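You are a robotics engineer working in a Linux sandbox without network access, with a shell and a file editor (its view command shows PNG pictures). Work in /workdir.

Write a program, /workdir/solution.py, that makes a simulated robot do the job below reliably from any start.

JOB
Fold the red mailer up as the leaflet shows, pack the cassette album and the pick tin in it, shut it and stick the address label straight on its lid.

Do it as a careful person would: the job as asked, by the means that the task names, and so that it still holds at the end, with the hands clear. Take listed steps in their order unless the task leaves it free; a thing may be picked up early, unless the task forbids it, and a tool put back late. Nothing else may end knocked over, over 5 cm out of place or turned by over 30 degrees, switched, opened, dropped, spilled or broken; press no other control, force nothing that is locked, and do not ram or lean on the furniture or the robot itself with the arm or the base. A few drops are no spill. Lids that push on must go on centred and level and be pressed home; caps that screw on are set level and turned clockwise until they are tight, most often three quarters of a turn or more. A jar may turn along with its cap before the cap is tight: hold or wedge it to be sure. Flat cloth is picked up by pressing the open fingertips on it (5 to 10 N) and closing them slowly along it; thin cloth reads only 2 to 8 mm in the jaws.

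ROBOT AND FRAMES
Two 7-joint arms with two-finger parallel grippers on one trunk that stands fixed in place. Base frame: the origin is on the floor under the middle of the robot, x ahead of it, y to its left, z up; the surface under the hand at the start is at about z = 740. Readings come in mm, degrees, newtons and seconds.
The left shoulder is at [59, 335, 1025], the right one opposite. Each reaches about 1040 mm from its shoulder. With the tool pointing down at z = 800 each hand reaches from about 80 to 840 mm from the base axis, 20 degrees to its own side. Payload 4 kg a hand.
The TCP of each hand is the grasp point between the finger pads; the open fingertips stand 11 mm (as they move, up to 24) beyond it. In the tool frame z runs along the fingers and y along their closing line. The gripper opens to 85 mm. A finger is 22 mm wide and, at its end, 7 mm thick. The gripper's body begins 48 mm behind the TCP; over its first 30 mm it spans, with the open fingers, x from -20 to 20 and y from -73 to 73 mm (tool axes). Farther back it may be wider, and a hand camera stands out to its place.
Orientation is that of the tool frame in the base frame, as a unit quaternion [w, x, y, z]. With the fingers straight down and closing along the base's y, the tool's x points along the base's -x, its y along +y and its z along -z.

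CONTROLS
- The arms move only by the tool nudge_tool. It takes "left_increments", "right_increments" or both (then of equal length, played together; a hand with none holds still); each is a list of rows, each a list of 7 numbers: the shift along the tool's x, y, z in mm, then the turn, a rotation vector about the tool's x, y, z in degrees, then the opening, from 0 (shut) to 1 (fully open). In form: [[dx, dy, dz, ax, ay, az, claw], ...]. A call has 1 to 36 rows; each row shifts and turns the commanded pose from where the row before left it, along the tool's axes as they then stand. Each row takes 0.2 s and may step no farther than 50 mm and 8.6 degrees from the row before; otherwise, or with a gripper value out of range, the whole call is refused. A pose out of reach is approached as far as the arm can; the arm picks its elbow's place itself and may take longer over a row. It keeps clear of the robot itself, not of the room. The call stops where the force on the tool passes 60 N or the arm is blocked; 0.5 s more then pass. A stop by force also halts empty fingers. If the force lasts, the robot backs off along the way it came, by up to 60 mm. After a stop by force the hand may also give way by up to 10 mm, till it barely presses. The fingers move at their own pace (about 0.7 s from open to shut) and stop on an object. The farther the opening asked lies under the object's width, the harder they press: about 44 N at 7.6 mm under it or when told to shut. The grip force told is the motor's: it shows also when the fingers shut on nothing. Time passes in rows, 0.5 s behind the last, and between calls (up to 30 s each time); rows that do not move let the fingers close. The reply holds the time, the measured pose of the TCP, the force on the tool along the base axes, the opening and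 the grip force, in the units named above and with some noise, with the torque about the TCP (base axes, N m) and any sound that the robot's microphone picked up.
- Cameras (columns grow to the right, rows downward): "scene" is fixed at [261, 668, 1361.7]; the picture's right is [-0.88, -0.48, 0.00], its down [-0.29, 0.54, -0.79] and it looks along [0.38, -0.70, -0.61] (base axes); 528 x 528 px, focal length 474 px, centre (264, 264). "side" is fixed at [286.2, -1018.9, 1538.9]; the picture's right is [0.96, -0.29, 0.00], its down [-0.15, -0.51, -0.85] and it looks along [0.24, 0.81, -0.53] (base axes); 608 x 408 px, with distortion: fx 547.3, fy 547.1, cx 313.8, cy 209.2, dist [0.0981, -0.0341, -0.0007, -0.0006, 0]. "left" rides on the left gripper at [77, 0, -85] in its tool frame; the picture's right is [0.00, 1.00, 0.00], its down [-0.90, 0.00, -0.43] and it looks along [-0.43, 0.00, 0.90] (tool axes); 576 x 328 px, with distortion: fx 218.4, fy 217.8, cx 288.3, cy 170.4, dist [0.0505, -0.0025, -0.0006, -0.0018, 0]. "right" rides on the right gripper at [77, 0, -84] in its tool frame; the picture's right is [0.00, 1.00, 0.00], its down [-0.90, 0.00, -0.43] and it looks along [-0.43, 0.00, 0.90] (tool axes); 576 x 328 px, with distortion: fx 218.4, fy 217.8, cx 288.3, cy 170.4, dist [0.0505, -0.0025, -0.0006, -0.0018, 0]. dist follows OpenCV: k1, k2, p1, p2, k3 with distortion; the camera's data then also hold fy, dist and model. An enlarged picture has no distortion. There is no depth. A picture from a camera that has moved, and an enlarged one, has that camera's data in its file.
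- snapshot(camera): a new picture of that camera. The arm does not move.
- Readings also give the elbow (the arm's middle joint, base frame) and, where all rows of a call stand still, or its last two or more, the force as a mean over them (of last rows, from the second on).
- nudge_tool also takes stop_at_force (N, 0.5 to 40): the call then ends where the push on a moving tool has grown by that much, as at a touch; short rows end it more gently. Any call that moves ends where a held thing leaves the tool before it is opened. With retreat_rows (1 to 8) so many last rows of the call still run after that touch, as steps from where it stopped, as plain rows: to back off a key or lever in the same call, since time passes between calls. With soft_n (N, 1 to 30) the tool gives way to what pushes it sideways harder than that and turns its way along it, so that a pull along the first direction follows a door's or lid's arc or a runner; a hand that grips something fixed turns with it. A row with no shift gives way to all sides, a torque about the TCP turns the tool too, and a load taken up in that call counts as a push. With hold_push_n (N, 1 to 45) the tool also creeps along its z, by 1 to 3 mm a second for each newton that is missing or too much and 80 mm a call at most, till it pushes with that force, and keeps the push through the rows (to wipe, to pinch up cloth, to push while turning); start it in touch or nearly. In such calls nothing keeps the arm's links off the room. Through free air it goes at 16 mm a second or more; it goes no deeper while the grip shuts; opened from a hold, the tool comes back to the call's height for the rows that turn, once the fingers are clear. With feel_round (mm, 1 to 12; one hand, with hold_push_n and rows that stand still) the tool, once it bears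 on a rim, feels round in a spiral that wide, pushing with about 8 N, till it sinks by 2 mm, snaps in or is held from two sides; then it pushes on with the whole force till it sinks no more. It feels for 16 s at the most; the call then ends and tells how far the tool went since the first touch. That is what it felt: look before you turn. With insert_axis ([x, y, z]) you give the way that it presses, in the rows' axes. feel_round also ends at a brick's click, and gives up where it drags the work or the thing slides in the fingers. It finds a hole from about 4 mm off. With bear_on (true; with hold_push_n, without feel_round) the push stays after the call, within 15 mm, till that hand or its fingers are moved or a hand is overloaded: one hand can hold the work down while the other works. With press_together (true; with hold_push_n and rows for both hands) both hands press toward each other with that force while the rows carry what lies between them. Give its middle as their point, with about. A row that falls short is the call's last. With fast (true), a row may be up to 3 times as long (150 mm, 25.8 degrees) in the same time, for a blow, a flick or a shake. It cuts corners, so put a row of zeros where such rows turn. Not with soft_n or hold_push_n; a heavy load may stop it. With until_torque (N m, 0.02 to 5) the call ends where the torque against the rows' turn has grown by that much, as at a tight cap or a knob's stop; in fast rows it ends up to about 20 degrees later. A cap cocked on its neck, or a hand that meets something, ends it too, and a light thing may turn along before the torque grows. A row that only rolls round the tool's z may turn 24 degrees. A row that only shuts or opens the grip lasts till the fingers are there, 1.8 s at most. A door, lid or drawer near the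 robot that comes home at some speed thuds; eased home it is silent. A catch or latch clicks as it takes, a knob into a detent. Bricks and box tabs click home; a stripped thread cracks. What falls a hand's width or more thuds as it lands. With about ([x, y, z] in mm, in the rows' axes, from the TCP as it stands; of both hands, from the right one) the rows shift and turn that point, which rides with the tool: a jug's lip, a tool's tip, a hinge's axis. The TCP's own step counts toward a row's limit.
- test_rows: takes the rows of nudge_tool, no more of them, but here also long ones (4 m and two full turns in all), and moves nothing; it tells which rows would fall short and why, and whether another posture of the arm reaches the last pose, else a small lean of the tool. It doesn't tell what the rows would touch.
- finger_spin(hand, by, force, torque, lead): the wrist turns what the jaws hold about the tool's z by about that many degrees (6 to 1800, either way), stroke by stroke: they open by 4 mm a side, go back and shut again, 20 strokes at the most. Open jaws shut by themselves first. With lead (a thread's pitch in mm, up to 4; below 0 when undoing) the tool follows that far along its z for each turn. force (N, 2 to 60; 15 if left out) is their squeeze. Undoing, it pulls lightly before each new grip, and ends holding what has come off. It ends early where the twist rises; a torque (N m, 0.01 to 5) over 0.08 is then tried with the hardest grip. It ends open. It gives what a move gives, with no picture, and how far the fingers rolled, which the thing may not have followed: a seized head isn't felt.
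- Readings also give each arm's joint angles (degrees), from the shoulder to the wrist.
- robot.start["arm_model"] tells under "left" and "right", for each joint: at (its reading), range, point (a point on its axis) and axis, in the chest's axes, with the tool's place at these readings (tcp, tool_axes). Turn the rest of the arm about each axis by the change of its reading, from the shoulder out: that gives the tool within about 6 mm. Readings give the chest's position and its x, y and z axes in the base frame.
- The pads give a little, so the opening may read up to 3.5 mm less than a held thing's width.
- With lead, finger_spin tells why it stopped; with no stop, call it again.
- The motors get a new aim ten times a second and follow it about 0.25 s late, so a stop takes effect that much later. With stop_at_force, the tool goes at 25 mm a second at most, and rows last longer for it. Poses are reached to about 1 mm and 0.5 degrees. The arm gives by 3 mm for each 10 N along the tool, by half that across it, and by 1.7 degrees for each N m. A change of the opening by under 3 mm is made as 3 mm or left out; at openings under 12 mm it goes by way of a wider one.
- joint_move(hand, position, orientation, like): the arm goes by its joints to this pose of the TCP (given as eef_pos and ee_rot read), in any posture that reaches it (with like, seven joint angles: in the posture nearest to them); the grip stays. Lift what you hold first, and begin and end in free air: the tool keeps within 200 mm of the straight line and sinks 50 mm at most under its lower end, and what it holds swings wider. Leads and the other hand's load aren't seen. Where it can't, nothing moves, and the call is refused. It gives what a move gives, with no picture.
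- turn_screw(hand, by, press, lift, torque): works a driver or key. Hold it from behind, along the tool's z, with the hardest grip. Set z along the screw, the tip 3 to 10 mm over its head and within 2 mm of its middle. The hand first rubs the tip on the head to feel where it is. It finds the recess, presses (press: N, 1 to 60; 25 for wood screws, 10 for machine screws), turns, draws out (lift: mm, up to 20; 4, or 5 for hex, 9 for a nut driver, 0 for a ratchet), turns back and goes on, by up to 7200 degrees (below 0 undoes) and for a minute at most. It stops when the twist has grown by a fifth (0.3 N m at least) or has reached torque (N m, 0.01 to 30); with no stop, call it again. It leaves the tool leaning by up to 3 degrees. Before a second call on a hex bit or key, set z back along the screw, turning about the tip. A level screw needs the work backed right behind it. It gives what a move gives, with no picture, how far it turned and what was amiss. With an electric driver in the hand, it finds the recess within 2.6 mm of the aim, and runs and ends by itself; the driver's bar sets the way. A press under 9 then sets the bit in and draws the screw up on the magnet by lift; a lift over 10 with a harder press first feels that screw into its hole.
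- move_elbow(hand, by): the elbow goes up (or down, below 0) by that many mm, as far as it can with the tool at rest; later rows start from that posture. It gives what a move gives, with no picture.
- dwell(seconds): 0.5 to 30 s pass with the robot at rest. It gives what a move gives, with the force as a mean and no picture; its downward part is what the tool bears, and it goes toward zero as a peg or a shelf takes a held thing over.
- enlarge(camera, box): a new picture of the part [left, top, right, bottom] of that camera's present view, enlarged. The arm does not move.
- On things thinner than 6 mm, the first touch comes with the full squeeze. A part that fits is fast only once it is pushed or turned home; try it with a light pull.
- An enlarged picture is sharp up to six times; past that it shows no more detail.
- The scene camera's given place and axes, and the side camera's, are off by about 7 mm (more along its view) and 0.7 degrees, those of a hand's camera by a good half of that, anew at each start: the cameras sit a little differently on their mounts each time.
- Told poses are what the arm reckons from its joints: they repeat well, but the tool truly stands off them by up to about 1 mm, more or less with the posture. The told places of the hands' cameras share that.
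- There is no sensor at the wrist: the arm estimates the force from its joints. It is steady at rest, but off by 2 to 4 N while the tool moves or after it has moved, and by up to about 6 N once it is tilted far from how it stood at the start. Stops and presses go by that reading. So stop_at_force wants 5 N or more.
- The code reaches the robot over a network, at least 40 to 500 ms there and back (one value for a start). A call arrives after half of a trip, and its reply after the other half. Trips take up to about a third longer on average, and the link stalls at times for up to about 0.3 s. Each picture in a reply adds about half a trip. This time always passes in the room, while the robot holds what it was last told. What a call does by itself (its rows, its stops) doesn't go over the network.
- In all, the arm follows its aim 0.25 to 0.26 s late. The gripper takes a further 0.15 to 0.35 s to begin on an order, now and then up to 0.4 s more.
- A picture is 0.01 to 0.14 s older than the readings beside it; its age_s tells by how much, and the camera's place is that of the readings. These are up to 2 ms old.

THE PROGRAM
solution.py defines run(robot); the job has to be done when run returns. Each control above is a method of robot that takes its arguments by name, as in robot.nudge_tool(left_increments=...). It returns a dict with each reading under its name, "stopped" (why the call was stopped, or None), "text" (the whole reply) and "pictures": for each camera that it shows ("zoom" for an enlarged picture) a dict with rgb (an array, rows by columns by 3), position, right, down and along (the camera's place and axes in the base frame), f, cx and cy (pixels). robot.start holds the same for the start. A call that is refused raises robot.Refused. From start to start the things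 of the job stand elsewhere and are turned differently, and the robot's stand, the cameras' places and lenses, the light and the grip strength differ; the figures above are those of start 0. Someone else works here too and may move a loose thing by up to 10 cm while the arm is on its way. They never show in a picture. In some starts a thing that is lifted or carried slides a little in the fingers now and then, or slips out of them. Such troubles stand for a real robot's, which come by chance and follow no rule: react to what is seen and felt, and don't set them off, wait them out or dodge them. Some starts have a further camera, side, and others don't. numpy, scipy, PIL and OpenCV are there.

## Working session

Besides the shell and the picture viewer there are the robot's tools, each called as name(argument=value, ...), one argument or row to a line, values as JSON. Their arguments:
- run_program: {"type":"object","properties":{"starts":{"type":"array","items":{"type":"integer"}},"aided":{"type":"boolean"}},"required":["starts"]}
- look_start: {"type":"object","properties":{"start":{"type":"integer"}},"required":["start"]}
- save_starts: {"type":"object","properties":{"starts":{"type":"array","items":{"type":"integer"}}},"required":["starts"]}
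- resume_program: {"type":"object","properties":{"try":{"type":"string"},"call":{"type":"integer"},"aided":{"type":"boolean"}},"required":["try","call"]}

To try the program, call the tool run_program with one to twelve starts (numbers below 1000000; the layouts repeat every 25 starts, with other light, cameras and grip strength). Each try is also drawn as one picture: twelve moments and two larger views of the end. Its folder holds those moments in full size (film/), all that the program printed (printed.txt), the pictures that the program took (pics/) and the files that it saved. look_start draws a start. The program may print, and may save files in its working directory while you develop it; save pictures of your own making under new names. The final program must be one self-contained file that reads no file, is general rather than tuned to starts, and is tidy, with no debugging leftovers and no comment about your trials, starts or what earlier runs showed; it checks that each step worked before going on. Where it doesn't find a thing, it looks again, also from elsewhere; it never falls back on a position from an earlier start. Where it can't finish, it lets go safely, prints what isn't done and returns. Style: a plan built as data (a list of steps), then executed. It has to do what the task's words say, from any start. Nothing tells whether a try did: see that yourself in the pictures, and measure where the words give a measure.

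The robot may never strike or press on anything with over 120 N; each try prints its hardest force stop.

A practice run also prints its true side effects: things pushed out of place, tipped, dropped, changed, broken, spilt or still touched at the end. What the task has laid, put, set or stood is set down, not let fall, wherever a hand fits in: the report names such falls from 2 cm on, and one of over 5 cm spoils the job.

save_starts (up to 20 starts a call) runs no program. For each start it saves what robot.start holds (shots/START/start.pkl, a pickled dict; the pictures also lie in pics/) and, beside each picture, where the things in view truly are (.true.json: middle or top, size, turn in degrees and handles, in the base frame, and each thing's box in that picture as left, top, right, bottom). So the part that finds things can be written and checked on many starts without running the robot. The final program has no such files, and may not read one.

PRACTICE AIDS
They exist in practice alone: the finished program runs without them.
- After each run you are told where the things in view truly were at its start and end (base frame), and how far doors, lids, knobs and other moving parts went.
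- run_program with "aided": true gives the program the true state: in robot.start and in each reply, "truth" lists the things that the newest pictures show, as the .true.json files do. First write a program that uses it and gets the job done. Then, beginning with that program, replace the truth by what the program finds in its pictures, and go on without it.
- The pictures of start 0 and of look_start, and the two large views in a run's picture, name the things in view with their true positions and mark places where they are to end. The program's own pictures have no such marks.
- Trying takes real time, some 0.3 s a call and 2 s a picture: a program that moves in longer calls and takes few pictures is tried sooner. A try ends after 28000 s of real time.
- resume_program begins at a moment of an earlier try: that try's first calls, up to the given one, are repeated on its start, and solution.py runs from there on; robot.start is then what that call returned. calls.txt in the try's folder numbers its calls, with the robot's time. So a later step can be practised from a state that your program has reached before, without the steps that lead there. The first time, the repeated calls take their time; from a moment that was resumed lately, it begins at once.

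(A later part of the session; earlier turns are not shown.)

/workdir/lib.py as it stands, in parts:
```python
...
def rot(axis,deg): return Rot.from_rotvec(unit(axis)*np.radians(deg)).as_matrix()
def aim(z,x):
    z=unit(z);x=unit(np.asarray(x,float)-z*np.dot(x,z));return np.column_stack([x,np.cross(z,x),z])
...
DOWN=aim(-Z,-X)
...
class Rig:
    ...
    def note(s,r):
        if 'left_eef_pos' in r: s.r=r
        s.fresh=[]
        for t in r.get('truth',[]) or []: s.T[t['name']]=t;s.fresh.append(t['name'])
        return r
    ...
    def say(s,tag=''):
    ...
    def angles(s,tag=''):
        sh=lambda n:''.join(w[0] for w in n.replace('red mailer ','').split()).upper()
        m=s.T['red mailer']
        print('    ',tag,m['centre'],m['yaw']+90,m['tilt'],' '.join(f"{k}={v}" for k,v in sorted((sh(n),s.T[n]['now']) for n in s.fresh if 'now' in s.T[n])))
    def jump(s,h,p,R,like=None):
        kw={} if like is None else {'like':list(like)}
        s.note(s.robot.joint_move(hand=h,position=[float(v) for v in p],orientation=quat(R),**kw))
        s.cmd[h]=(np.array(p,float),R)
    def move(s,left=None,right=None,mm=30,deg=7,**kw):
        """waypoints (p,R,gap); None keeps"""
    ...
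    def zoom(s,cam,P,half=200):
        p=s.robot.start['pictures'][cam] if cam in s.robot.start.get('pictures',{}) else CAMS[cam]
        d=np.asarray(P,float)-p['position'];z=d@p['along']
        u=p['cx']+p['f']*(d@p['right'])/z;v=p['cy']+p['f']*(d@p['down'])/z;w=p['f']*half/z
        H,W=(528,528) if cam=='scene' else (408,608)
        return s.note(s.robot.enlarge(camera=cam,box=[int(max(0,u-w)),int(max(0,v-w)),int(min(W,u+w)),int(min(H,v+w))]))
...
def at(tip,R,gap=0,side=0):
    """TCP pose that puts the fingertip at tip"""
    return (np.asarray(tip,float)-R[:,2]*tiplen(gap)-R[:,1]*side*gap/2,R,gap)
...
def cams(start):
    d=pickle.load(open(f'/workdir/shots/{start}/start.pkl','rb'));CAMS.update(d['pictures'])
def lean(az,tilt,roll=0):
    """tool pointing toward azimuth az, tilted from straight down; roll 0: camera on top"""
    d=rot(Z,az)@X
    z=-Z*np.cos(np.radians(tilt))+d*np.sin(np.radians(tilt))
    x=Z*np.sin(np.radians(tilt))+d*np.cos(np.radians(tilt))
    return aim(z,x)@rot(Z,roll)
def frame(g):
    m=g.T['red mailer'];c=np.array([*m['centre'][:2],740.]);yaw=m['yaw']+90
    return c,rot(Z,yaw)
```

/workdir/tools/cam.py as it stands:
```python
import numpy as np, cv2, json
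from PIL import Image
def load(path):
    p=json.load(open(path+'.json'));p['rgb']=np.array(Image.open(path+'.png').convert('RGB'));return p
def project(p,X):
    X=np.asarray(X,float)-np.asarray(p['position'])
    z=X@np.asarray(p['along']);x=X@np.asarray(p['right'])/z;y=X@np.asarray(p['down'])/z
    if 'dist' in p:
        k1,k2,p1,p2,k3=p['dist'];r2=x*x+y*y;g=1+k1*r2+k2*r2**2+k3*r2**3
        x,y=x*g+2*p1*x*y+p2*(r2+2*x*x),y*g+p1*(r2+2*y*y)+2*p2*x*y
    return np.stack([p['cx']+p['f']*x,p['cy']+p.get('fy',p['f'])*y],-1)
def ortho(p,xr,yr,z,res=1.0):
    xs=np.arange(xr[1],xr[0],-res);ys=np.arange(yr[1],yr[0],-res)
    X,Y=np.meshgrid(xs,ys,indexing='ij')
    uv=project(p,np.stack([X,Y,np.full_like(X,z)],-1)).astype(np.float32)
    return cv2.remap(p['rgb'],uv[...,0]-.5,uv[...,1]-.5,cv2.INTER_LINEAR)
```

run_program(
  starts=[22],
  aided=true,
)

```text
start 22: the program crashed; ended at 20 s after 8 calls; force stops 0; side effects: order box is still touched; picture: runs/011_start22/film.png
truly, at the start (base frame, mm): red mailer middle [633.0, 1.0, 741.0], turned -85.0 degrees; cassette album middle [741.0, 218.0, 774.0], turned -69.0 degrees; red mailer inside top [637.0, 2.0, 743.0], turned -85.0 degrees; pick tin middle [746.0, 333.0, 750.0], turned -102.0 degrees; address label middle [728.0, -198.0, 816.0], turned -106.0 degrees; red mailer left inner wall middle [619.0, 172.0, 741.0], turned to 0.0 degrees (shut 90.0, open 0.0); red mailer left front ear middle [546.0, 103.0, 741.0], turned to -0.0 degrees (shut 90.0, open 0.0); red mailer left wall top middle [621.0, 144.0, 741.0], turned to 0.0 degrees (shut 90.0, open 0.0); red mailer left outer wall middle [624.0, 115.0, 741.0], turned to -0.0 degrees (shut 90.0, open 0.0); red mailer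 left back ear middle [702.0, 116.0, 741.0], turned to 0.0 degrees (shut 90.0, open 0.0); red mailer right front ear middle [565.0, -113.0, 741.0], turned to -0.0 degrees (shut 90.0, open 0.0); red mailer front wall middle [555.0, -5.0, 741.0], turned to 0.0 degrees (shut 90.0, open 0.0); red mailer right wall top middle [646.0, -141.0, 741.0], turned to 0.0 degrees (shut 90.0, open 0.0); red mailer right outer wall middle [643.0, -112.0, 741.0], turned to -0.0 degrees (shut 90.0, open 0.0); red mailer right inner wall middle [648.0, -169.0, 741.0], turned to 0.0 degrees (shut 90.0, open 0.0); red mailer left lid wing middle [783.0, 110.0, 741.0], turned to 0.0 degrees (shut 90.0, open 0.0)
truly, at the end (base frame, mm): red mailer middle [508.0, 2.0, 741.0], turned -88.0 degrees; cassette album middle [741.0, 218.0, 774.0], turned -69.0 degrees; red mailer inside top [512.0, 2.0, 743.0], turned -88.0 degrees; pick tin middle [746.0, 333.0, 750.0], turned -102.0 degrees; address label middle [728.0, -198.0, 816.0], turned -106.0 degrees; red mailer left outer wall middle [505.0, 116.0, 742.0], turned to 0.1 degrees (shut 90.0, open 0.0); red mailer left back ear middle [583.0, 112.0, 742.0], turned to 0.1 degrees (shut 90.0, open 0.0); red mailer back wall middle [588.0, 4.0, 742.0], turned to 0.0 degrees (shut 90.0, open 0.0); red mailer left wall top middle [504.0, 145.0, 742.0], turned to -0.0 degrees (shut 90.0, open 0.0); red mailer left inner wall middle [504.0, 173.0, 742.0], turned to -0.0 degrees (shut 90.0, open 0.0); red mailer left front ear middle [427.0, 108.0, 742.0], turned to 0.0 degrees (shut 90.0, open 0.0); red mailer left lid wing middle [664.0, 102.0, 742.0], turned to 0.0 degrees (shut 90.0, open 0.0); red mailer front wall middle [429.0, 0.0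, 742.0], turned to 0.1 degrees (shut 90.0, open 0.0); red mailer lid middle [666.0, 6.0, 742.0], turned to -0.0 degrees (shut 90.0, open 0.0); red mailer right back ear middle [589.0, -104.0, 742.0], turned to 0.1 degrees (shut 90.0, open 0.0); red mailer right outer wall middle [511.0, -112.0, 742.0], turned to 0.1 degrees (shut 90.0, open 0.0)
truly, parts that move: red mailer left inner wall turns from 90 (shut) to 0 (open) degrees: 0 at the start, 0 to 0 on the way, -0 at the end; red mailer left front ear turns from 90 (shut) to 0 (open) degrees: -0 at the start, -0 to -0 on the way, 0 at the end; red mailer left wall top turns from 90 (shut) to 0 (open) degrees: 0 at the start, 0 to 0 on the way, -0 at the end; red mailer left outer wall turns from 90 (shut) to 0 (open) degrees: -0 at the start, -0 to 0.1 on the way, 0.1 at the end; red mailer left back ear turns from 90 (shut) to 0 (open) degrees: 0 at the start, 0 to 0.1 on the way, 0.1 at the end; red mailer right front ear turns from 90 (shut) to 0 (open) degrees: -0 at the start, -0 to 0.1 on the way, 0.1 at the end; red mailer front wall turns from 90 (shut) to 0 (open) degrees: 0 at the start, 0 to 0.1 on the way, 0.1 at the end; red mailer right wall top turns from 90 (shut) to 0 (open) degrees: 0 at the start, 0 to 0 on the way, -0 at the end
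 q [ 18  74 -39  41  39  74 132]
    r [ 433.3 -154.1 1083.8] err [-0.3  0.   0.1] ang 0.1 F [0.5 0.6 0.1] gap 85.3 q [ -5  18 -42  82  12  84 143]
[7.6] stopped stop=stopped in row 3 (left hand): the held thing left the tool; the commanded pose is now the measured one
    l [639.2   2.7 756.3] err [36.3 -0.9  7.2] ang 3.3 F [ 1.5 -0.3  2.5] gap 79.2 q [ 16  70 -39  51  39  69 129]
    TEXT ['stopped in row 3 (left hand): the held thing left the tool; the commanded pose is now the measured one']
[7.6] dragged stop=stopped in row 3 (left hand): the held thing left the tool; the commanded pose is now the measured one
    TEXT ['stopped in row 3 (left hand): the held thing left the tool; the commanded pose is now the measured one']
      [612.0, 1.0, 741.0] 4.0 0 BW=0.0 FW=0.0 L=-0.0 LBE=0.1 LFE=0.0 LOW=0.1 LWT=-0.0 RBE=0.0 RFE=0.0 ROW=0.0 RWT=-0.0
[13.0] dragged stop=None
    l [576.7   4.1 754.6] err [3.8 0.5 5.5] ang 0.6 F [ 3.9  2.5 11.1] gap 81.3 q [ 15  64 -39  68  40  60 123]
      [553.0, 2.0, 741.0] 2.0 0 BW=0.0 FW=0.0 L=-0.0 LBE=0.1 LFE=0.0 LOW=0.1 LWT=-0.0 RBE=0.0 RFE=0.0 ROW=0.0 RWT=-0.0
[15.0] dragged stop=None
    l [525.4   4.8 753.5] err [2.5 1.2 4.4] ang 0.6 F [ 3.1  0.6 10.4] gap 82.3 q [ 15  60 -38  79  41  54 117]
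      [508.0, 2.0, 741.0] 2.0 0 BW=0.0 FW=0.1 L=-0.0 LBE=0.1 LFE=0.0 LOW=0.1 LWT=-0.0 RBE=0.1 RFE=0.1 ROW=0.1 RWT=-0.0
[19.3] press stop=None
    l [540.8  67.8 763.8] err [0.1 0.7 4. ] ang 0.2 F [-3.2  3.4 11. ] gap 0.0 q [-22  68 -57  98  37  27 140]
      [508.0, 2.0, 741.0] 2.0 0 BW=0.0 FW=0.1 L=-0.0 LBE=0.1 LFE=0.0 LIW=-0.0 LLW=0.0 LOW=0.1 LWT=-0.0 RBE=0.1 ROW=0.1
Traceback (most recent call last):
  File "solution.py", line 18, in run
    g.jump('right',*at(c+M@[-150,-60,100],RR)[:2]);g.say('jump')
    ~~~~~~^^^^^^^^^^^^^^^^^^^^^^^^^^^^^^^^^^^^^^^^
  File "/workdir/lib.py", line 44, in jump
    s.note(s.robot.joint_move(hand=h,position=[float(v) for v in p],orientation=quat(R),**kw))
           ~~~~~~~~~~~~~~~~~~^^^^^^^^^^^^^^^^^^^^^^^^^^^^^^^^^^^^^^^^^^^^^^^^^^^^^^^^^^^^^^^^
Refused: it found no way there; nothing moved
```

```bash
cd /workdir; cat > solution.py <<'E'
import sys;sys.path.insert(0,'/workdir')
from lib import *
def run(robot):
    g=Rig(robot);cams(22)
    c,M=frame(g)
    RR=M@lean(-5,45,90)
    g.jump('right',*at(c+M@[-150,-50,100],RR)[:2]);g.say('jump')
    g.move(right=[at(c+M@[-150,-50,-40],RR),at(c+M@[-90,-50,-40],RR)]);g.say('under');g.angles()
    def arc(a,r=38):
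        a=np.radians(a);n=np.array([np.sin(a),0,np.cos(a)])
        return at(c+M@(np.array([-54,-50,1.5])+r*np.array([-np.cos(a),0,np.sin(a)])-n*10),RR)
    prev=0
    for top in(-10,20,45,70,90,110,130):
        g.move(right=[arc(a) for a in np.arange(-40,top+1,10)]+[arc(top)],mm=15);g.say(f'arc {top}');g.angles()
        if top in(45,110): g.zoom('scene',c+[-40,0,40],130)
        g.move(right=[arc(a) for a in np.arange(top,-41,-10)],mm=15);g.angles('off')
    g.note(robot.dwell(seconds=20));g.angles()
E
cat runs/011_start22/calls.txt
```

```text
1 3.5 s nudge_tool
2 5.8 s nudge_tool
3 7.6 s nudge_tool
4 13.0 s nudge_tool
5 15.0 s nudge_tool
6 17.6 s nudge_tool
7 19.3 s nudge_tool
```

resume_program(
  try="runs/011_start22",
  call=7,
  aided=true,
)

```text
start 22: the program ran to its end; ended at 95 s after 19 calls; force stops 0; side effects: order box is still touched; order box front is still touched; picture: runs/012_start22/film.png
truly, at the start (base frame, mm): red mailer middle [633.0, 1.0, 741.0], turned -85.0 degrees; cassette album middle [741.0, 218.0, 774.0], turned -69.0 degrees; red mailer inside top [637.0, 2.0, 743.0], turned -85.0 degrees; pick tin middle [746.0, 333.0, 750.0], turned -102.0 degrees; address label middle [728.0, -198.0, 816.0], turned -106.0 degrees; red mailer left inner wall middle [619.0, 172.0, 741.0], turned to 0.0 degrees (shut 90.0, open 0.0); red mailer left front ear middle [546.0, 103.0, 741.0], turned to -0.0 degrees (shut 90.0, open 0.0); red mailer left wall top middle [621.0, 144.0, 741.0], turned to 0.0 degrees (shut 90.0, open 0.0); red mailer left outer wall middle [624.0, 115.0, 741.0], turned to -0.0 degrees (shut 90.0, open 0.0); red mailer left back ear middle [702.0, 116.0, 741.0], turned to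 0.0 degrees (shut 90.0, open 0.0); red mailer right front ear middle [565.0, -113.0, 741.0], turned to -0.0 degrees (shut 90.0, open 0.0); red mailer front wall middle [555.0, -5.0, 741.0], turned to 0.0 degrees (shut 90.0, open 0.0); red mailer right wall top middle [646.0, -141.0, 741.0], turned to 0.0 degrees (shut 90.0, open 0.0); red mailer right outer wall middle [643.0, -112.0, 741.0], turned to -0.0 degrees (shut 90.0, open 0.0); red mailer right inner wall middle [648.0, -169.0, 741.0], turned to 0.0 degrees (shut 90.0, open 0.0); red mailer left lid wing middle [783.0, 110.0, 741.0], turned to 0.0 degrees (shut 90.0, open 0.0)
truly, at the end (base frame, mm): red mailer middle [522.0, -1.0, 742.0], turned -81.0 degrees; cassette album middle [741.0, 218.0, 774.0], turned -69.0 degrees; red mailer inside top [526.0, 0.0, 744.0], turned -81.0 degrees; pick tin middle [746.0, 333.0, 750.0], turned -102.0 degrees; address label middle [728.0, -198.0, 816.0], turned -106.0 degrees; red mailer front wall middle [447.0, -12.0, 729.0], turned to -30.8 degrees (shut 90.0, open 0.0); red mailer left outer wall middle [504.0, 112.0, 741.0], turned to 0.4 degrees (shut 90.0, open 0.0); red mailer left back ear middle [582.0, 119.0, 742.0], turned to 0.4 degrees (shut 90.0, open 0.0); red mailer back wall middle [600.0, 12.0, 742.0], turned to 0.0 degrees (shut 90.0, open 0.0); red mailer right front ear middle [464.0, -119.0, 732.0], turned to 4.3 degrees (shut 90.0, open 0.0); red mailer left wall top middle [500.0, 141.0, 741.0], turned to -0.0 degrees (shut 90.0, open 0.0); red mailer left inner wall middle [495.0, 169.0, 741.0], turned to -0.0 degrees (shut 90.0, open 0.0); red mailer left front ear middle [431.0, 95.0, 729.0], turned to 0.0 degrees (shut 90.0, open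 0.0); red mailer left lid wing middle [664.0, 118.0, 742.0], turned to 0.2 degrees (shut 90.0, open 0.0); red mailer lid middle [677.0, 24.0, 742.0], turned to 0.0 degrees (shut 90.0, open 0.0); red mailer right outer wall middle [539.0, -113.0, 743.0], turned to 0.1 degrees (shut 90.0, open 0.0)
truly, parts that move: red mailer left inner wall turns from 90 (shut) to 0 (open) degrees: 0 at the start, 0 to 0 on the way, -0 at the end; red mailer left front ear turns from 90 (shut) to 0 (open) degrees: -0 at the start, -0 to -0 on the way, 0 at the end; red mailer left wall top turns from 90 (shut) to 0 (open) degrees: 0 at the start, 0 to 0 on the way, -0 at the end; red mailer left outer wall turns from 90 (shut) to 0 (open) degrees: -0 at the start, -0 to 0.4 on the way, 0.4 at the end; red mailer left back ear turns from 90 (shut) to 0 (open) degrees: 0 at the start, 0 to 0.4 on the way, 0.4 at the end; red mailer right front ear turns from 90 (shut) to 0 (open) degrees: -0 at the start, -0 to 4.9 on the way, 4.3 at the end; red mailer front wall turns from 90 (shut) to 0 (open) degrees: 0 at the start, -31 to 5.3 on the way, -30.8 at the end; red mailer right wall top turns from 90 (shut) to 0 (open) degrees: 0 at the start, 0 to 0 on the way, -0 at the end
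0]
      [518.0, -1.0, 744.0] 7.0 2 BW=2.1 FW=5.3 L=0.1 LBE=0.1 LFE=0.0 LIW=-0.0 LLW=0.0 LOW=0.3 LWT=-0.0 RFE=0.1 ROW=0.1
     off [521.0, 0.0, 742.0] 9.0 0 BW=-0.0 FW=-30.7 L=0.0 LBE=0.2 LFE=0.0 LIW=-0.0 LLW=0.1 LOW=0.3 LWT=-0.0 RFE=4.4 ROW=0.1
[38.2] arc 45 stop=None
    l [544.5  68.2 764.1] err [3.7 0.4 0.3] ang 0.6 F [1.5 2.9 8.7] gap 0.0 q [-22  68 -57  98  38  27 140]
    r [404.  -50.6 778. ] err [-0.8 -0.5 -0.4] ang 0.2 F [-0.5 -3.  -1.9] gap 0.0 q [ 63  47  -4 131 108  47  93]
      [521.0, 0.0, 741.0] 8.0 0 BW=0.0 FW=-11.8 L=0.0 LBE=0.2 LFE=0.0 LIW=-0.0 LLW=0.1 LOW=0.3 LWT=-0.0 RFE=1.8 ROW=0.1
     off [521.0, 0.0, 742.0] 9.0 0 BW=-0.0 FW=-27.1 L=0.0 LBE=0.2 LFE=0.0 LIW=-0.0 LLW=0.1 LOW=0.3 LWT=-0.0 RFE=4.5 ROW=0.1
[44.7] arc 70 stop=None
    r [415.2 -49.8 790.5] err [-1.1 -0.1 -0.4] ang 0.2 F [-1.4 -2.5 -0.7] gap 0.0 q [ 63  45  -3 130 107  45  97]
      [521.0, 0.0, 741.0] 9.0 0 BW=-0.0 FW=-12.6 L=0.0 LBE=0.2 LFE=0.0 LIW=-0.0 LLW=0.1 LOW=0.3 LWT=-0.0 RFE=2.3 ROW=0.1
     off [521.0, 0.0, 742.0] 9.0 0 BW=-0.0 FW=-30.7 L=0.0 LBE=0.2 LFE=0.0 LIW=-0.0 LLW=0.1 LOW=0.3 LWT=-0.0 RFE=4.9 ROW=0.1
[51.7] arc 90 stop=None
    r [428.  -49.4 795.9] err [-0.7 -0.1 -0.7] ang 0.2 F [-1.6 -2.2 -0.3] gap 0.0 q [ 62  44  -1 129 108  43  99]
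      [521.0, 0.0, 741.0] 9.0 0 BW=-0.0 FW=-12.4 L=0.0 LBE=0.2 LFE=0.0 LIW=-0.0 LLW=0.1 LOW=0.3 LWT=-0.0 RFE=2.3 ROW=0.1
     off [521.0, 0.0, 742.0] 9.0 0 BW=0.0 FW=-30.8 L=0.0 LBE=0.2 LFE=0.0 LIW=-0.0 LLW=0.1 LOW=0.3 LWT=-0.0 RFE=4.8 ROW=0.1
[59.6] arc 110 stop=None
    l [544.1  68.  764.1] err [3.3 0.2 0.3] ang 0.6 F [1.2 2.6 9. ] gap 0.0 q [-22  68 -57  98  38  27 140]
    r [441.1 -49.1 797.8] err [-1.2 -0.3  0. ] ang 0.2 F [-1.  -1.9 -0.3] gap 0.0 q [ 60  44  -1 128 108  43 101]
      [521.0, 0.0, 741.0] 9.0 0 BW=-0.0 FW=-12.4 L=0.0 LBE=0.2 LFE=0.0 LIW=-0.0 LLW=0.1 LOW=0.3 LWT=-0.0 RFE=2.3 ROW=0.1
     off [521.0, 0.0, 742.0] 9.0 0 BW=0.0 FW=-31.0 L=0.0 LBE=0.2 LFE=0.0 LIW=-0.0 LLW=0.1 LOW=0.3 LWT=-0.0 RFE=4.8 ROW=0.1
[69.5] arc 130 stop=None
    r [454.5 -48.8 793.8] err [-0.9 -0.4 -0.4] ang 0.2 F [-1.3 -3.   0.7] gap 0.0 q [ 58  45   0 127 110  42 101]
      [521.0, 0.0, 741.0] 9.0 0 BW=-0.0 FW=-13.0 LBE=0.2 LFE=0.0 LIW=-0.0 LLW=0.1 LOW=0.3 LWT=-0.0 RFE=2.5 ROW=0.1 RWT=-0.0
     off [521.0, -1.0, 742.0] 9.0 0 BW=0.0 FW=-30.7 L=0.0 LBE=0.3 LFE=0.0 LIW=-0.0 LLW=0.2 LOW=0.3 LWT=-0.0 RFE=4.3 ROW=0.1
      [522.0, -1.0, 742.0] 9.0 0 BW=0.0 FW=-30.8 L=0.0 LBE=0.4 LFE=0.0 LIW=-0.0 LLW=0.2 LOW=0.4 LWT=-0.0 RFE=4.3 ROW=0.1
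```

```bash
cd /workdir; cat > solution.py <<'E'
import sys;sys.path.insert(0,'/workdir')
from lib import *
def run(robot):
    g=Rig(robot)
    c,M=frame(g)
    for n,t in g.T.items(): print(t)
    g.move(left=[([400,450,1050],DOWN)])
    R=rot(Y,-20)@aim(-Z,X)
    R=rot(Y,15)@DOWN
    g.move(right=[([560,-60,1000],R)]);g.say()
    robot.snapshot(camera='right')
    robot.enlarge(camera='right',box=[230,90,420,230])
    g.move(right=[([560,-100,860],R)]);g.say()
    robot.enlarge(camera='right',box=[188,110,388,260])
    g.move(right=[([640,-80,860],DOWN)]);g.say()
    robot.enlarge(camera='right',box=[188,60,438,230])
    g.move(right=[([700,-40,860],rot(Y,-15)@DOWN)]);g.say()
    robot.enlarge(camera='right',box=[168,60,438,230])
E
```

```text
(no output)
```

run_program(
  starts=[9],
  aided=true,
)

```text
start 9: the program ran to its end; ended at 9 s after 10 calls; force stops 0; side effects: none; picture: runs/013_start9/film.png
truly, at the start (base frame, mm): red mailer middle [621.0, 7.0, 741.0], turned -89.0 degrees; cassette album middle [808.0, 332.0, 774.0], turned -58.0 degrees; red mailer inside top [625.0, 7.0, 743.0], turned -89.0 degrees; pick tin middle [569.0, 314.0, 750.0], turned -96.0 degrees; address label middle [719.0, -250.0, 816.0], turned -104.0 degrees; red mailer left front ear middle [541.0, 114.0, 741.0], turned to -0.0 degrees (shut 90.0, open 0.0); red mailer left inner wall middle [617.0, 178.0, 741.0], turned to 0.0 degrees (shut 90.0, open 0.0); red mailer right front ear middle [546.0, -103.0, 741.0], turned to -0.0 degrees (shut 90.0, open 0.0); red mailer left wall top middle [618.0, 150.0, 741.0], turned to 0.0 degrees (shut 90.0, open 0.0); red mailer left outer wall middle [619.0, 121.0, 741.0], turned to -0.0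 degrees (shut 90.0, open 0.0); red mailer right inner wall middle [626.0, -164.0, 741.0], turned to 0.0 degrees (shut 90.0, open 0.0); red mailer right wall top middle [625.0, -135.0, 741.0], turned to 0.0 degrees (shut 90.0, open 0.0); red mailer front wall middle [542.0, 5.0, 741.0], turned to 0.0 degrees (shut 90.0, open 0.0); red mailer right outer wall middle [624.0, -107.0, 741.0], turned to -0.0 degrees (shut 90.0, open 0.0); red mailer left back ear middle [697.0, 118.0, 741.0], turned to 0.0 degrees (shut 90.0, open 0.0); red mailer right back ear middle [702.0, -99.0, 741.0], turned to 0.0 degrees (shut 90.0, open 0.0)
truly, at the end (base frame, mm): red mailer middle [621.0, 7.0, 741.0], turned -89.0 degrees; cassette album middle [808.0, 332.0, 774.0], turned -58.0 degrees; red mailer inside top [625.0, 7.0, 743.0], turned -89.0 degrees; pick tin middle [569.0, 314.0, 750.0], turned -96.0 degrees; address label middle [719.0, -250.0, 816.0], turned -104.0 degrees; red mailer back wall middle [701.0, 9.0, 741.0], turned to -0.0 degrees (shut 90.0, open 0.0); red mailer right back ear middle [702.0, -99.0, 741.0], turned to 0.0 degrees (shut 90.0, open 0.0); red mailer lid middle [779.0, 11.0, 741.0], turned to -0.0 degrees (shut 90.0, open 0.0); red mailer right lid wing middle [782.0, -84.0, 741.0], turned to 0.0 degrees (shut 90.0, open 0.0); red mailer right outer wall middle [624.0, -107.0, 741.0], turned to -0.0 degrees (shut 90.0, open 0.0); red mailer right wall top middle [625.0, -135.0, 741.0], turned to 0.0 degrees (shut 90.0, open 0.0); red mailer right inner wall middle [626.0, -164.0, 741.0], turned to 0.0 degrees (shut 90.0, open 0.0); red mailer left back ear middle [697.0, 118.0, 741.0], turned to 0.0 degrees (shut 90.0, open 0.0); red mailer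 tuck flap middle [853.0, 13.0, 741.0], turned to -0.0 degrees (shut 90.0, open 0.0); red mailer front wall middle [542.0, 5.0, 741.0], turned to 0.0 degrees (shut 90.0, open 0.0); red mailer left lid wing middle [778.0, 107.0, 741.0], turned to 0.0 degrees (shut 90.0, open 0.0)
truly, parts that move: red mailer left front ear turns from 90 (shut) to 0 (open) degrees: -0 at the start, -0 to -0 on the way, -0 at the end; red mailer left inner wall turns from 90 (shut) to 0 (open) degrees: 0 at the start, 0 to 0 on the way, 0 at the end; red mailer right front ear turns from 90 (shut) to 0 (open) degrees: -0 at the start, -0 to -0 on the way, -0 at the end; red mailer left wall top turns from 90 (shut) to 0 (open) degrees: 0 at the start, 0 to 0 on the way, 0 at the end; red mailer left outer wall turns from 90 (shut) to 0 (open) degrees: -0 at the start, -0 to -0 on the way, -0 at the end; red mailer right inner wall turns from 90 (shut) to 0 (open) degrees: 0 at the start, 0 to 0 on the way, 0 at the end; red mailer right wall top turns from 90 (shut) to 0 (open) degrees: 0 at the start, 0 to 0 on the way, 0 at the end; red mailer front wall turns from 90 (shut) to 0 (open) degrees: 0 at the start, 0 to 0 on the way, 0 at the end
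shut_open': [90.0, 0.0]}
{'name': 'red mailer right front ear', 'centre': [546.0, -103.0, 741.0], 'handles': [[550.0, -121.0, 741.0]], 'moves': 'turns', 'axis': [-1.0, -0.02, 0.0], 'pivot': [543.0, -79.0, 741.0], 'now': -0.0, 'shut_open': [90.0, 0.0]}
{'name': 'red mailer left wall top', 'centre': [618.0, 150.0, 741.0], 'moves': 'turns', 'axis': [1.0, 0.02, 0.0], 'pivot': [618.0, 147.0, 741.0], 'now': 0.0, 'shut_open': [90.0, 0.0]}
{'name': 'red mailer left outer wall', 'centre': [619.0, 121.0, 741.0], 'moves': 'turns', 'axis': [1.0, 0.02, 0.0], 'pivot': [619.0, 96.0, 741.0], 'now': -0.0, 'shut_open': [90.0, 0.0]}
{'name': 'red mailer right inner wall', 'centre': [626.0, -164.0, 741.0], 'handles': [[626.0, -181.0, 741.0]], 'moves': 'turns', 'axis': [-1.0, -0.02, 0.0], 'pivot': [625.0, -139.0, 741.0], 'now': 0.0, 'shut_open': [90.0, 0.0]}
{'name': 'red mailer right wall top', 'centre': [625.0, -135.0, 741.0], 'moves': 'turns', 'axis': [-1.0, -0.02, 0.0], 'pivot': [625.0, -132.0, 741.0], 'now': 0.0, 'shut_open': [90.0, 0.0]}
{'name': 'red mailer front wall', 'centre': [542.0, 5.0, 741.0], 'moves': 'turns', 'axis': [-0.02, 1.0, 0.0], 'pivot': [567.0, 6.0, 741.0], 'now': 0.0, 'shut_open': [90.0, 0.0]}
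{'name': 'red mailer right outer wall', 'centre': [624.0, -107.0, 741.0], 'moves': 'turns', 'axis': [-1.0, -0.02, 0.0], 'pivot': [624.0, -81.0, 741.0], 'now': -0.0, 'shut_open': [90.0, 0.0]}
{'name': 'red mailer left back ear', 'centre': [697.0, 118.0, 741.0], 'handles': [[693.0, 136.0, 741.0]], 'moves': 'turns', 'axis': [1.0, 0.02, 0.0], 'pivot': [700.0, 94.0, 741.0], 'now': 0.0, 'shut_open': [90.0, 0.0]}
{'name': 'red mailer right back ear', 'centre': [702.0, -99.0, 741.0], 'handles': [[699.0, -118.0, 741.0]], 'moves': 'turns', 'axis': [-1.0, -0.02, 0.0], 'pivot': [704.0, -76.0, 741.0], 'now': 0.0, 'shut_open': [90.0, 0.0]}
[4.0]  stop=None
    l [ 399.5  449.9 1050. ] err [-0.5 -0.1  0. ] ang 0.1 F [-1.1 -0.1  0.6] gap 85.3 q [-76  28 -84  96  28  82 168]
    r [ 560.1  -59.4 1000.5] err [0.1 0.6 0.5] ang 0.1 F [-0.5 -2.   0.3] gap 85.3 q [ 15  54 -37  37  20 106 142]
[5.9]  stop=None
    r [ 560.3 -100.2  860.7] err [ 0.3 -0.2  0.7] ang 0.3 F [-0.2 -0.4 -0.4] gap 85.3 q [  7  58 -37  59  22  84 142]
[7.3]  stop=None
    r [639.8 -78.9 860.3] err [-0.2  1.1  0.3] ang 0.2 F [-0.2 -0.1 -1.8] gap 85.3 q [ 10  57 -34  56  29  74 141]
[8.7]  stop=None
    r [699.8 -39.4 860.2] err [-0.2  0.6  0.2] ang 0.4 F [-0.8 -0.6 -1.2] gap 85.3 q [ 16  57 -29  57  36  61 134]
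```

```bash
cd /workdir; python3 - <<'E'
import sys;sys.path.insert(0,'/workdir/tools')
from cam import *
import glob
fs=sorted(glob.glob('runs/013_start9/pics/*zoom.png'))
c=np.array([621.3,7.2]);a=np.radians(1.3)
def orth(p,ur,vr,res):
    us=np.arange(ur[1],ur[0],-res);vs=np.arange(vr[1],vr[0],-res)
    U,V=np.meshgrid(us,vs,indexing='ij')
    P=np.stack([c[0]+U*np.cos(a)-V*np.sin(a),c[1]+U*np.sin(a)+V*np.cos(a),np.full_like(U,743)],-1)
    uv=project(p,P).astype(np.float32)
    o=cv2.remap(p['rgb'],uv[...,0]-.5,uv[...,1]-.5,cv2.INTER_CUBIC)
    for k in range(-300,300,10):
        if ur[0]<k<ur[1]:
            i=int((ur[1]-k)/res);o[i,::(2 if k%50==0 else 5)]=(0,0,255);cv2.putText(o,str(k),(2,i-2),0,.35,(0,0,255))
        if vr[0]<k<vr[1]:
            i=int((vr[1]-k)/res);o[::(2 if k%50==0 else 5),i]=(0,0,255);cv2.putText(o,str(k),(i+1,10),0,.35,(0,0,255))
    return o
o1=orth(load(fs[1][:-4]),(-115,75),(-210,20),.22)
o2=orth(load(fs[3][:-4]),(45,265),(-150,30),.22)
W=Image.new('RGB',(o1.shape[1]+o2.shape[1],o2.shape[0]));W.paste(Image.fromarray(o1));W.paste(Image.fromarray(o2),(o1.shape[1],0));W.save('view/o.png')
E
```

```text
(no output)
```

View /workdir/view/o.png

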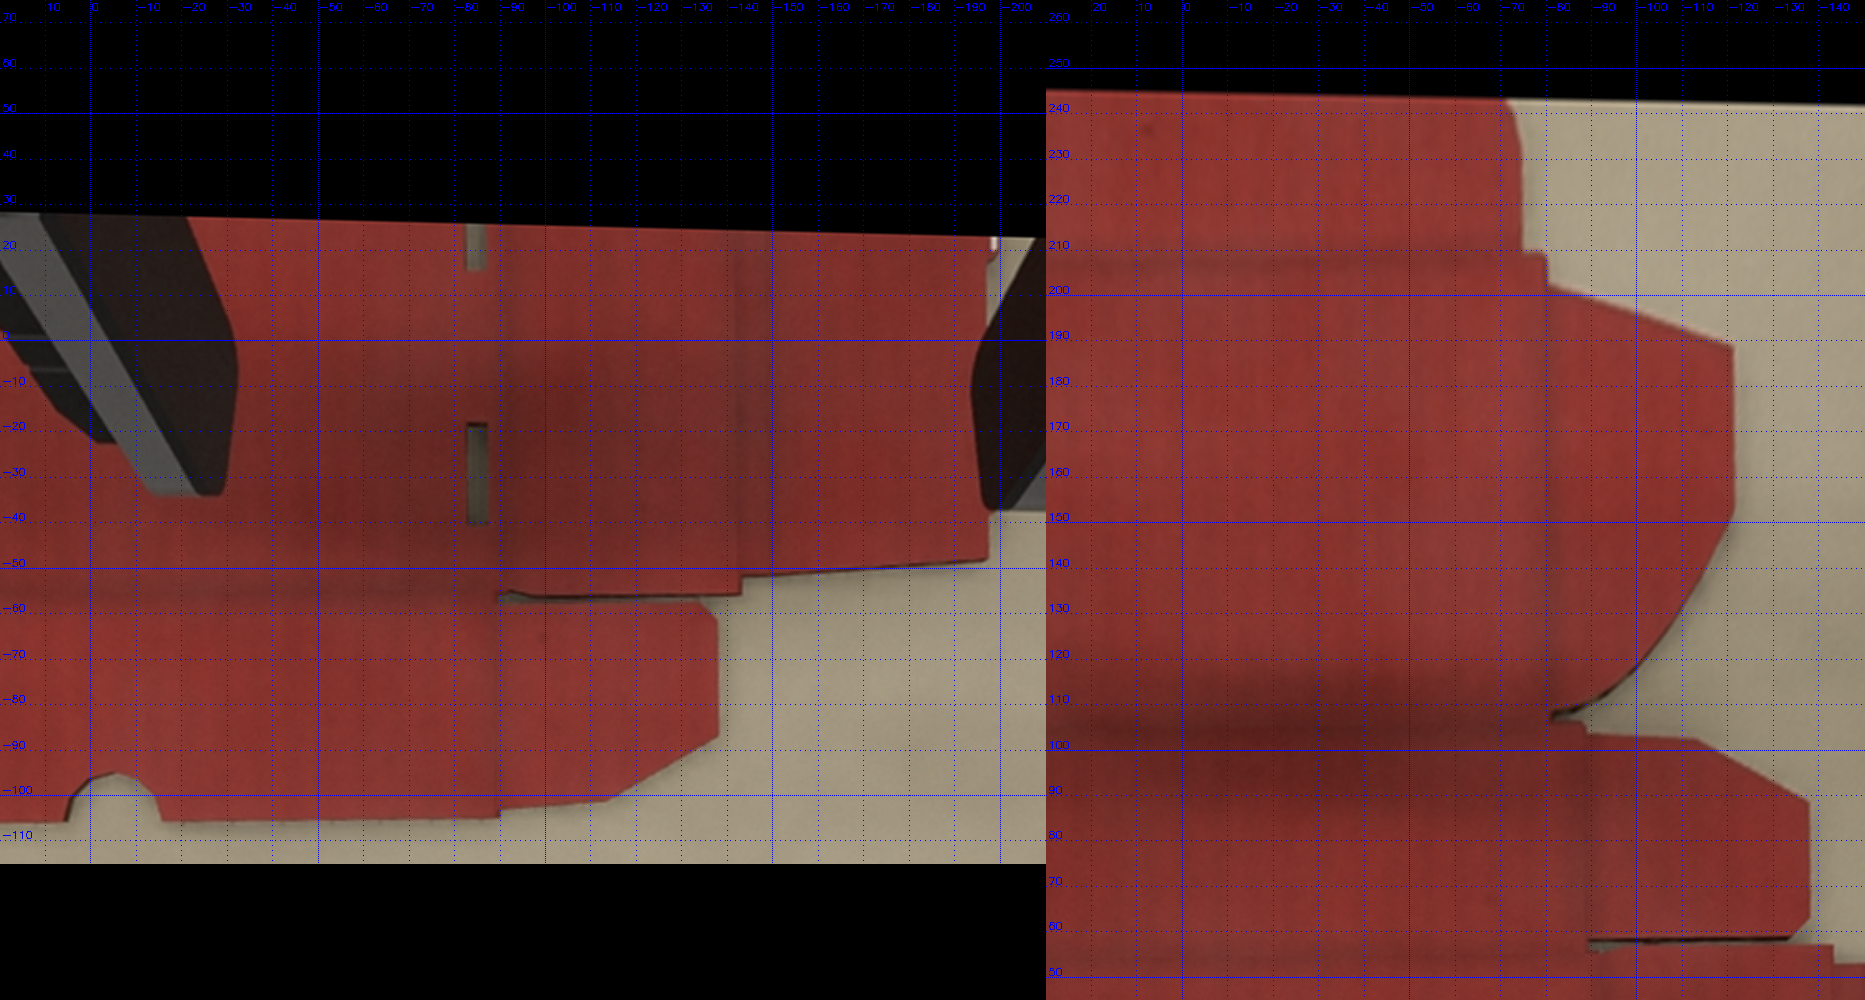

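```bash
cd /workdir; cat > solution.py <<'E'
import sys;sys.path.insert(0,'/workdir')
from lib import *
def run(robot):
    g=Rig(robot);cams(9)
    c,M=frame(g)
    RL=M@rot(X,-20)@DOWN
    g.move(left=[at(c+M@[0,-20,60],RL),at(c+M@[0,-20,10],RL)],right=[at(c+M@[0,-215,100],M@DOWN)])
    g.move(left=[at(c+M@[0,-20,-3],RL)],mm=3);g.say('press')
    RR=M@aim(-Z,-Y)
    g.move(right=[at(c+M@[0,-215,100],RR),at(c+M@[0,-215,8],RR)]);g.say('near')
    g.move(right=[at(c+M@[0,-215,0],RR)],mm=2);g.say('down')
    for v in(-207,-205,-203,-201):
        g.move(right=[at(c+M@[0,v,0],RR)],mm=2);g.say(f'in {v}');g.angles()
    for a in(3,6,10,15,20,25,30,35,40):
        r=104-3;b=np.radians(a)
        g.move(right=[at(c+M@[0,-(89+r*np.cos(b)+11),r*np.sin(b)],RR)],mm=3);g.say(f'up {a}');g.angles()
        if a in(15,40): g.zoom('side',c+[0,-130,30],100)
    g.move(right=[at(c+M@[0,-215,70],RR)],mm=10);g.angles('off')
E
```

```text
(no output)
```

run_program(
  starts=[9],
  aided=true,
)

```text
start 9: the program ran to its end; ended at 28 s after 20 calls; force stops 0; side effects: order box is still touched; picture: runs/014_start9/film.png
truly, at the start (base frame, mm): red mailer middle [621.0, 7.0, 741.0], turned -89.0 degrees; cassette album middle [808.0, 332.0, 774.0], turned -58.0 degrees; red mailer inside top [625.0, 7.0, 743.0], turned -89.0 degrees; pick tin middle [569.0, 314.0, 750.0], turned -96.0 degrees; address label middle [719.0, -250.0, 816.0], turned -104.0 degrees; red mailer left front ear middle [541.0, 114.0, 741.0], turned to -0.0 degrees (shut 90.0, open 0.0); red mailer left inner wall middle [617.0, 178.0, 741.0], turned to 0.0 degrees (shut 90.0, open 0.0); red mailer right front ear middle [546.0, -103.0, 741.0], turned to -0.0 degrees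 (shut 90.0, open 0.0); red mailer left wall top middle [618.0, 150.0, 741.0], turned to 0.0 degrees (shut 90.0, open 0.0); red mailer left outer wall middle [619.0, 121.0, 741.0], turned to -0.0 degrees (shut 90.0, open 0.0); red mailer right inner wall middle [626.0, -164.0, 741.0], turned to 0.0 degrees (shut 90.0, open 0.0); red mailer right wall top middle [625.0, -135.0, 741.0], turned to 0.0 degrees (shut 90.0, open 0.0); red mailer front wall middle [542.0, 5.0, 741.0], turned to 0.0 degrees (shut 90.0, open 0.0); red mailer right outer wall middle [624.0, -107.0, 741.0], turned to -0.0 degrees (shut 90.0, open 0.0); red mailer left back ear middle [697.0, 118.0, 741.0], turned to 0.0 degrees (shut 90.0, open 0.0); red mailer right back ear middle [702.0, -99.0, 741.0], turned to 0.0 degrees (shut 90.0, open 0.0)
truly, at the end (base frame, mm): red mailer middle [622.0, 7.0, 741.0], turned -89.0 degrees; cassette album middle [808.0, 332.0, 774.0], turned -58.0 degrees; red mailer inside top [626.0, 7.0, 743.0], turned -89.0 degrees; pick tin middle [569.0, 314.0, 750.0], turned -96.0 degrees; address label middle [719.0, -250.0, 816.0], turned -104.0 degrees; red mailer front wall middle [543.0, 5.0, 742.0], turned to 0.0 degrees (shut 90.0, open 0.0); red mailer back wall middle [702.0, 9.0, 742.0], turned to 0.0 degrees (shut 90.0, open 0.0); red mailer right outer wall middle [625.0, -107.0, 742.0], turned to 0.0 degrees (shut 90.0, open 0.0); red mailer right front ear middle [546.0, -103.0, 742.0], turned to 0.0 degrees (shut 90.0, open 0.0); red mailer right back ear middle [703.0, -99.0, 742.0], turned to 0.0 degrees (shut 90.0, open 0.0); red mailer left outer wall middle [619.0, 121.0, 742.0], turned to 0.0 degrees (shut 90.0, open 0.0); red mailer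 right wall top middle [625.0, -136.0, 742.0], turned to -0.0 degrees (shut 90.0, open 0.0); red mailer left front ear middle [541.0, 113.0, 742.0], turned to 0.0 degrees (shut 90.0, open 0.0); red mailer left back ear middle [697.0, 117.0, 742.0], turned to 0.0 degrees (shut 90.0, open 0.0); red mailer left wall top middle [618.0, 150.0, 742.0], turned to -0.0 degrees (shut 90.0, open 0.0); red mailer lid middle [779.0, 11.0, 742.0], turned to 0.0 degrees (shut 90.0, open 0.0)
truly, parts that move: red mailer left front ear turns from 90 (shut) to 0 (open) degrees: -0 at the start, -0 to -0 on the way, 0 at the end; red mailer left inner wall turns from 90 (shut) to 0 (open) degrees: 0 at the start, 0 to 0 on the way, 0 at the end; red mailer right front ear turns from 90 (shut) to 0 (open) degrees: -0 at the start, -0 to -0 on the way, 0 at the end; red mailer left wall top turns from 90 (shut) to 0 (open) degrees: 0 at the start, 0 to 0 on the way, -0 at the end; red mailer left outer wall turns from 90 (shut) to 0 (open) degrees: -0 at the start, -0 to -0 on the way, 0 at the end; red mailer right inner wall turns from 90 (shut) to 0 (open) degrees: 0 at the start, 0 to 0 on the way, -0 at the end; red mailer right wall top turns from 90 (shut) to 0 (open) degrees: 0 at the start, 0 to 0 on the way, -0 at the end; red mailer front wall turns from 90 (shut) to 0 (open) degrees: 0 at the start, 0 to 0 on the way, 0 at the end
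741.0] 1.0 0 BW=0.0 FW=0.0 LBE=0.0 LFE=0.0 LOW=0.0 LWT=-0.0 RBE=0.0 RFE=0.0 RIW=-0.0 ROW=0.0 RWT=-0.0
[19.6] up 15 stop=None
    r [ 633.2 -200.   876.8] err [ 8.8 -9.5 86.4] ang 41.5 F [-1.1 -0.4 -0.2] gap 0.0 q [ -13   86 -113   67   95  112  175]
      [622.0, 7.0, 741.0] 1.0 0 BW=0.0 FW=0.0 LBE=0.0 LFE=0.0 LOW=0.0 LWT=-0.0 RBE=0.0 RFE=0.0 RIW=-0.0 ROW=0.0 RWT=-0.0
[21.3] up 20 stop=None
    r [ 632.6 -201.8  875.4] err [  8.2 -13.9  76.6] ang 41.5 F [-1.1  0.3 -0.4] gap 0.0 q [ -13   86 -113   68   95  112  175]
    TEXT ['right hand out of reach, approached as far as the arm can: row 1 (row 1: joint 7 at its end (1 is at the shoulder); short by 4.0 mm and 0.0 degrees)']
      [622.0, 7.0, 741.0] 1.0 0 BW=0.0 FW=0.0 LBE=0.0 LFE=0.0 LOW=0.0 LWT=-0.0 RBE=0.0 RFE=0.0 RIW=-0.0 ROW=0.0 RWT=-0.0
[22.5] up 25 stop=None
    r [ 634.4 -201.3  880.3] err [ 10.1 -16.8  73.4] ang 41.5 F [ 0.1 -0.2  0.2] gap 0.0 q [ -14   83 -108   67   90  109  175]
    TEXT ['right hand out of reach, approached as far as the arm can: row 3 (row 3: joint 7 at its end (1 is at the shoulder); short by 4.0 mm and 0.0 degrees)']
      [622.0, 7.0, 741.0] 1.0 0 BW=0.0 FW=0.0 LBE=0.0 LFE=0.0 LOW=0.0 LWT=-0.0 RBE=0.0 RFE=0.0 RIW=-0.0 ROW=0.0 RWT=-0.0
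[23.7] up 30 stop=None
    r [ 635.8 -200.9  885.5] err [ 11.5 -20.5  70.8] ang 42.3 F [-0.3 -0.7 -1.1] gap 0.0 q [ -13   82 -107   66   90  109  175]
    TEXT ['right hand out of reach, approached as far as the arm can: row 3 (row 3: joint 7 at its end (1 is at the shoulder); short by 5.0 mm and 0.0 degrees)']
      [622.0, 7.0, 741.0] 1.0 0 BW=0.0 FW=0.0 LBE=0.0 LFE=0.0 LOW=0.0 LWT=-0.0 RBE=0.0 RFE=0.0 RIW=-0.0 ROW=0.0 RWT=-0.0
[24.9] up 35 stop=None
    r [ 637.1 -199.8  888.5] err [ 12.9 -24.1  66.3] ang 42.8 F [-0.3 -0.2 -1.7] gap 0.0 q [ -13   82 -106   65   89  108  175]
    TEXT ['right hand out of reach, approached as far as the arm can: row 3 (row 3: joint 7 at its end (1 is at the shoulder); short by 5.0 mm and 1.0 degrees)']
      [622.0, 7.0, 741.0] 1.0 0 BW=0.0 FW=0.0 LBE=0.0 LFE=0.0 LOW=0.0 LWT=-0.0 RBE=0.0 RFE=0.0 RIW=-0.0 ROW=0.0 RWT=-0.0
[26.2] up 40 stop=None
    r [ 638.5 -195.5  894.8] err [ 14.4 -25.2  65.7] ang 43.1 F [-0.1 -1.1 -1.1] gap 0.0 q [ -10   87 -119   63  100  117  176]
      [622.0, 7.0, 741.0] 1.0 0 BW=0.0 FW=0.0 LBE=0.0 LFE=0.0 LOW=0.0 LWT=-0.0 RBE=0.0 RFE=0.0 RIW=-0.0 ROW=0.0 RWT=-0.0
     off [622.0, 7.0, 741.0] 1.0 0 BW=0.0 FW=0.0 L=0.0 LBE=0.0 LFE=0.0 LOW=0.0 LWT=-0.0 RBE=0.0 RFE=0.0 ROW=0.0 RWT=-0.0
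```

```bash
cd /workdir; sed -i 's/RR=M@aim(-Z,-Y)/RR=M@aim(-Z,Y)/' solution.py; cat > tools/last.sh <<'E'
#!/bin/bash
d=$(ls -d /workdir/runs/*/ | sort | tail -1); echo $d; cut -c1-${1:-200} $d/printed.txt
E
chmod +x tools/last.sh
cat > tools/sheet.py <<'E'
import sys,glob
from PIL import Image,ImageDraw
d=sorted(glob.glob('/workdir/runs/*/'))[-1] if len(sys.argv)<2 or sys.argv[1]=='-' else glob.glob(f'/workdir/runs/{sys.argv[1]}*/')[0]
fs=[f for f in sorted(glob.glob(d+'pics/*.png')) if not f.split('/')[-1].startswith('000')]
if len(sys.argv)>2: fs=fs[slice(*[int(x) if x else None for x in sys.argv[2].split(':')])]
n=len(fs);cols=1 if n==1 else 2 if n<=4 else 3 if n<=9 else 4
w=int(sys.argv[3]) if len(sys.argv)>3 else min(560,1600//cols)
ims=[Image.open(f) for f in fs];ims=[i.resize((w,int(i.height*w/i.width))) for i in ims];h=max(i.height for i in ims)
W=Image.new('RGB',(cols*w,-(-n//cols)*h))
for j,(f,i) in enumerate(zip(fs,ims)):
    ImageDraw.Draw(i).text((3,3),f.split('/')[-1][:-4],fill=(0,255,0));W.paste(i,((j%cols)*w,(j//cols)*h))
W.save('/workdir/view/sheet.png');print(d,n)
E
```

```text
(no output)
```

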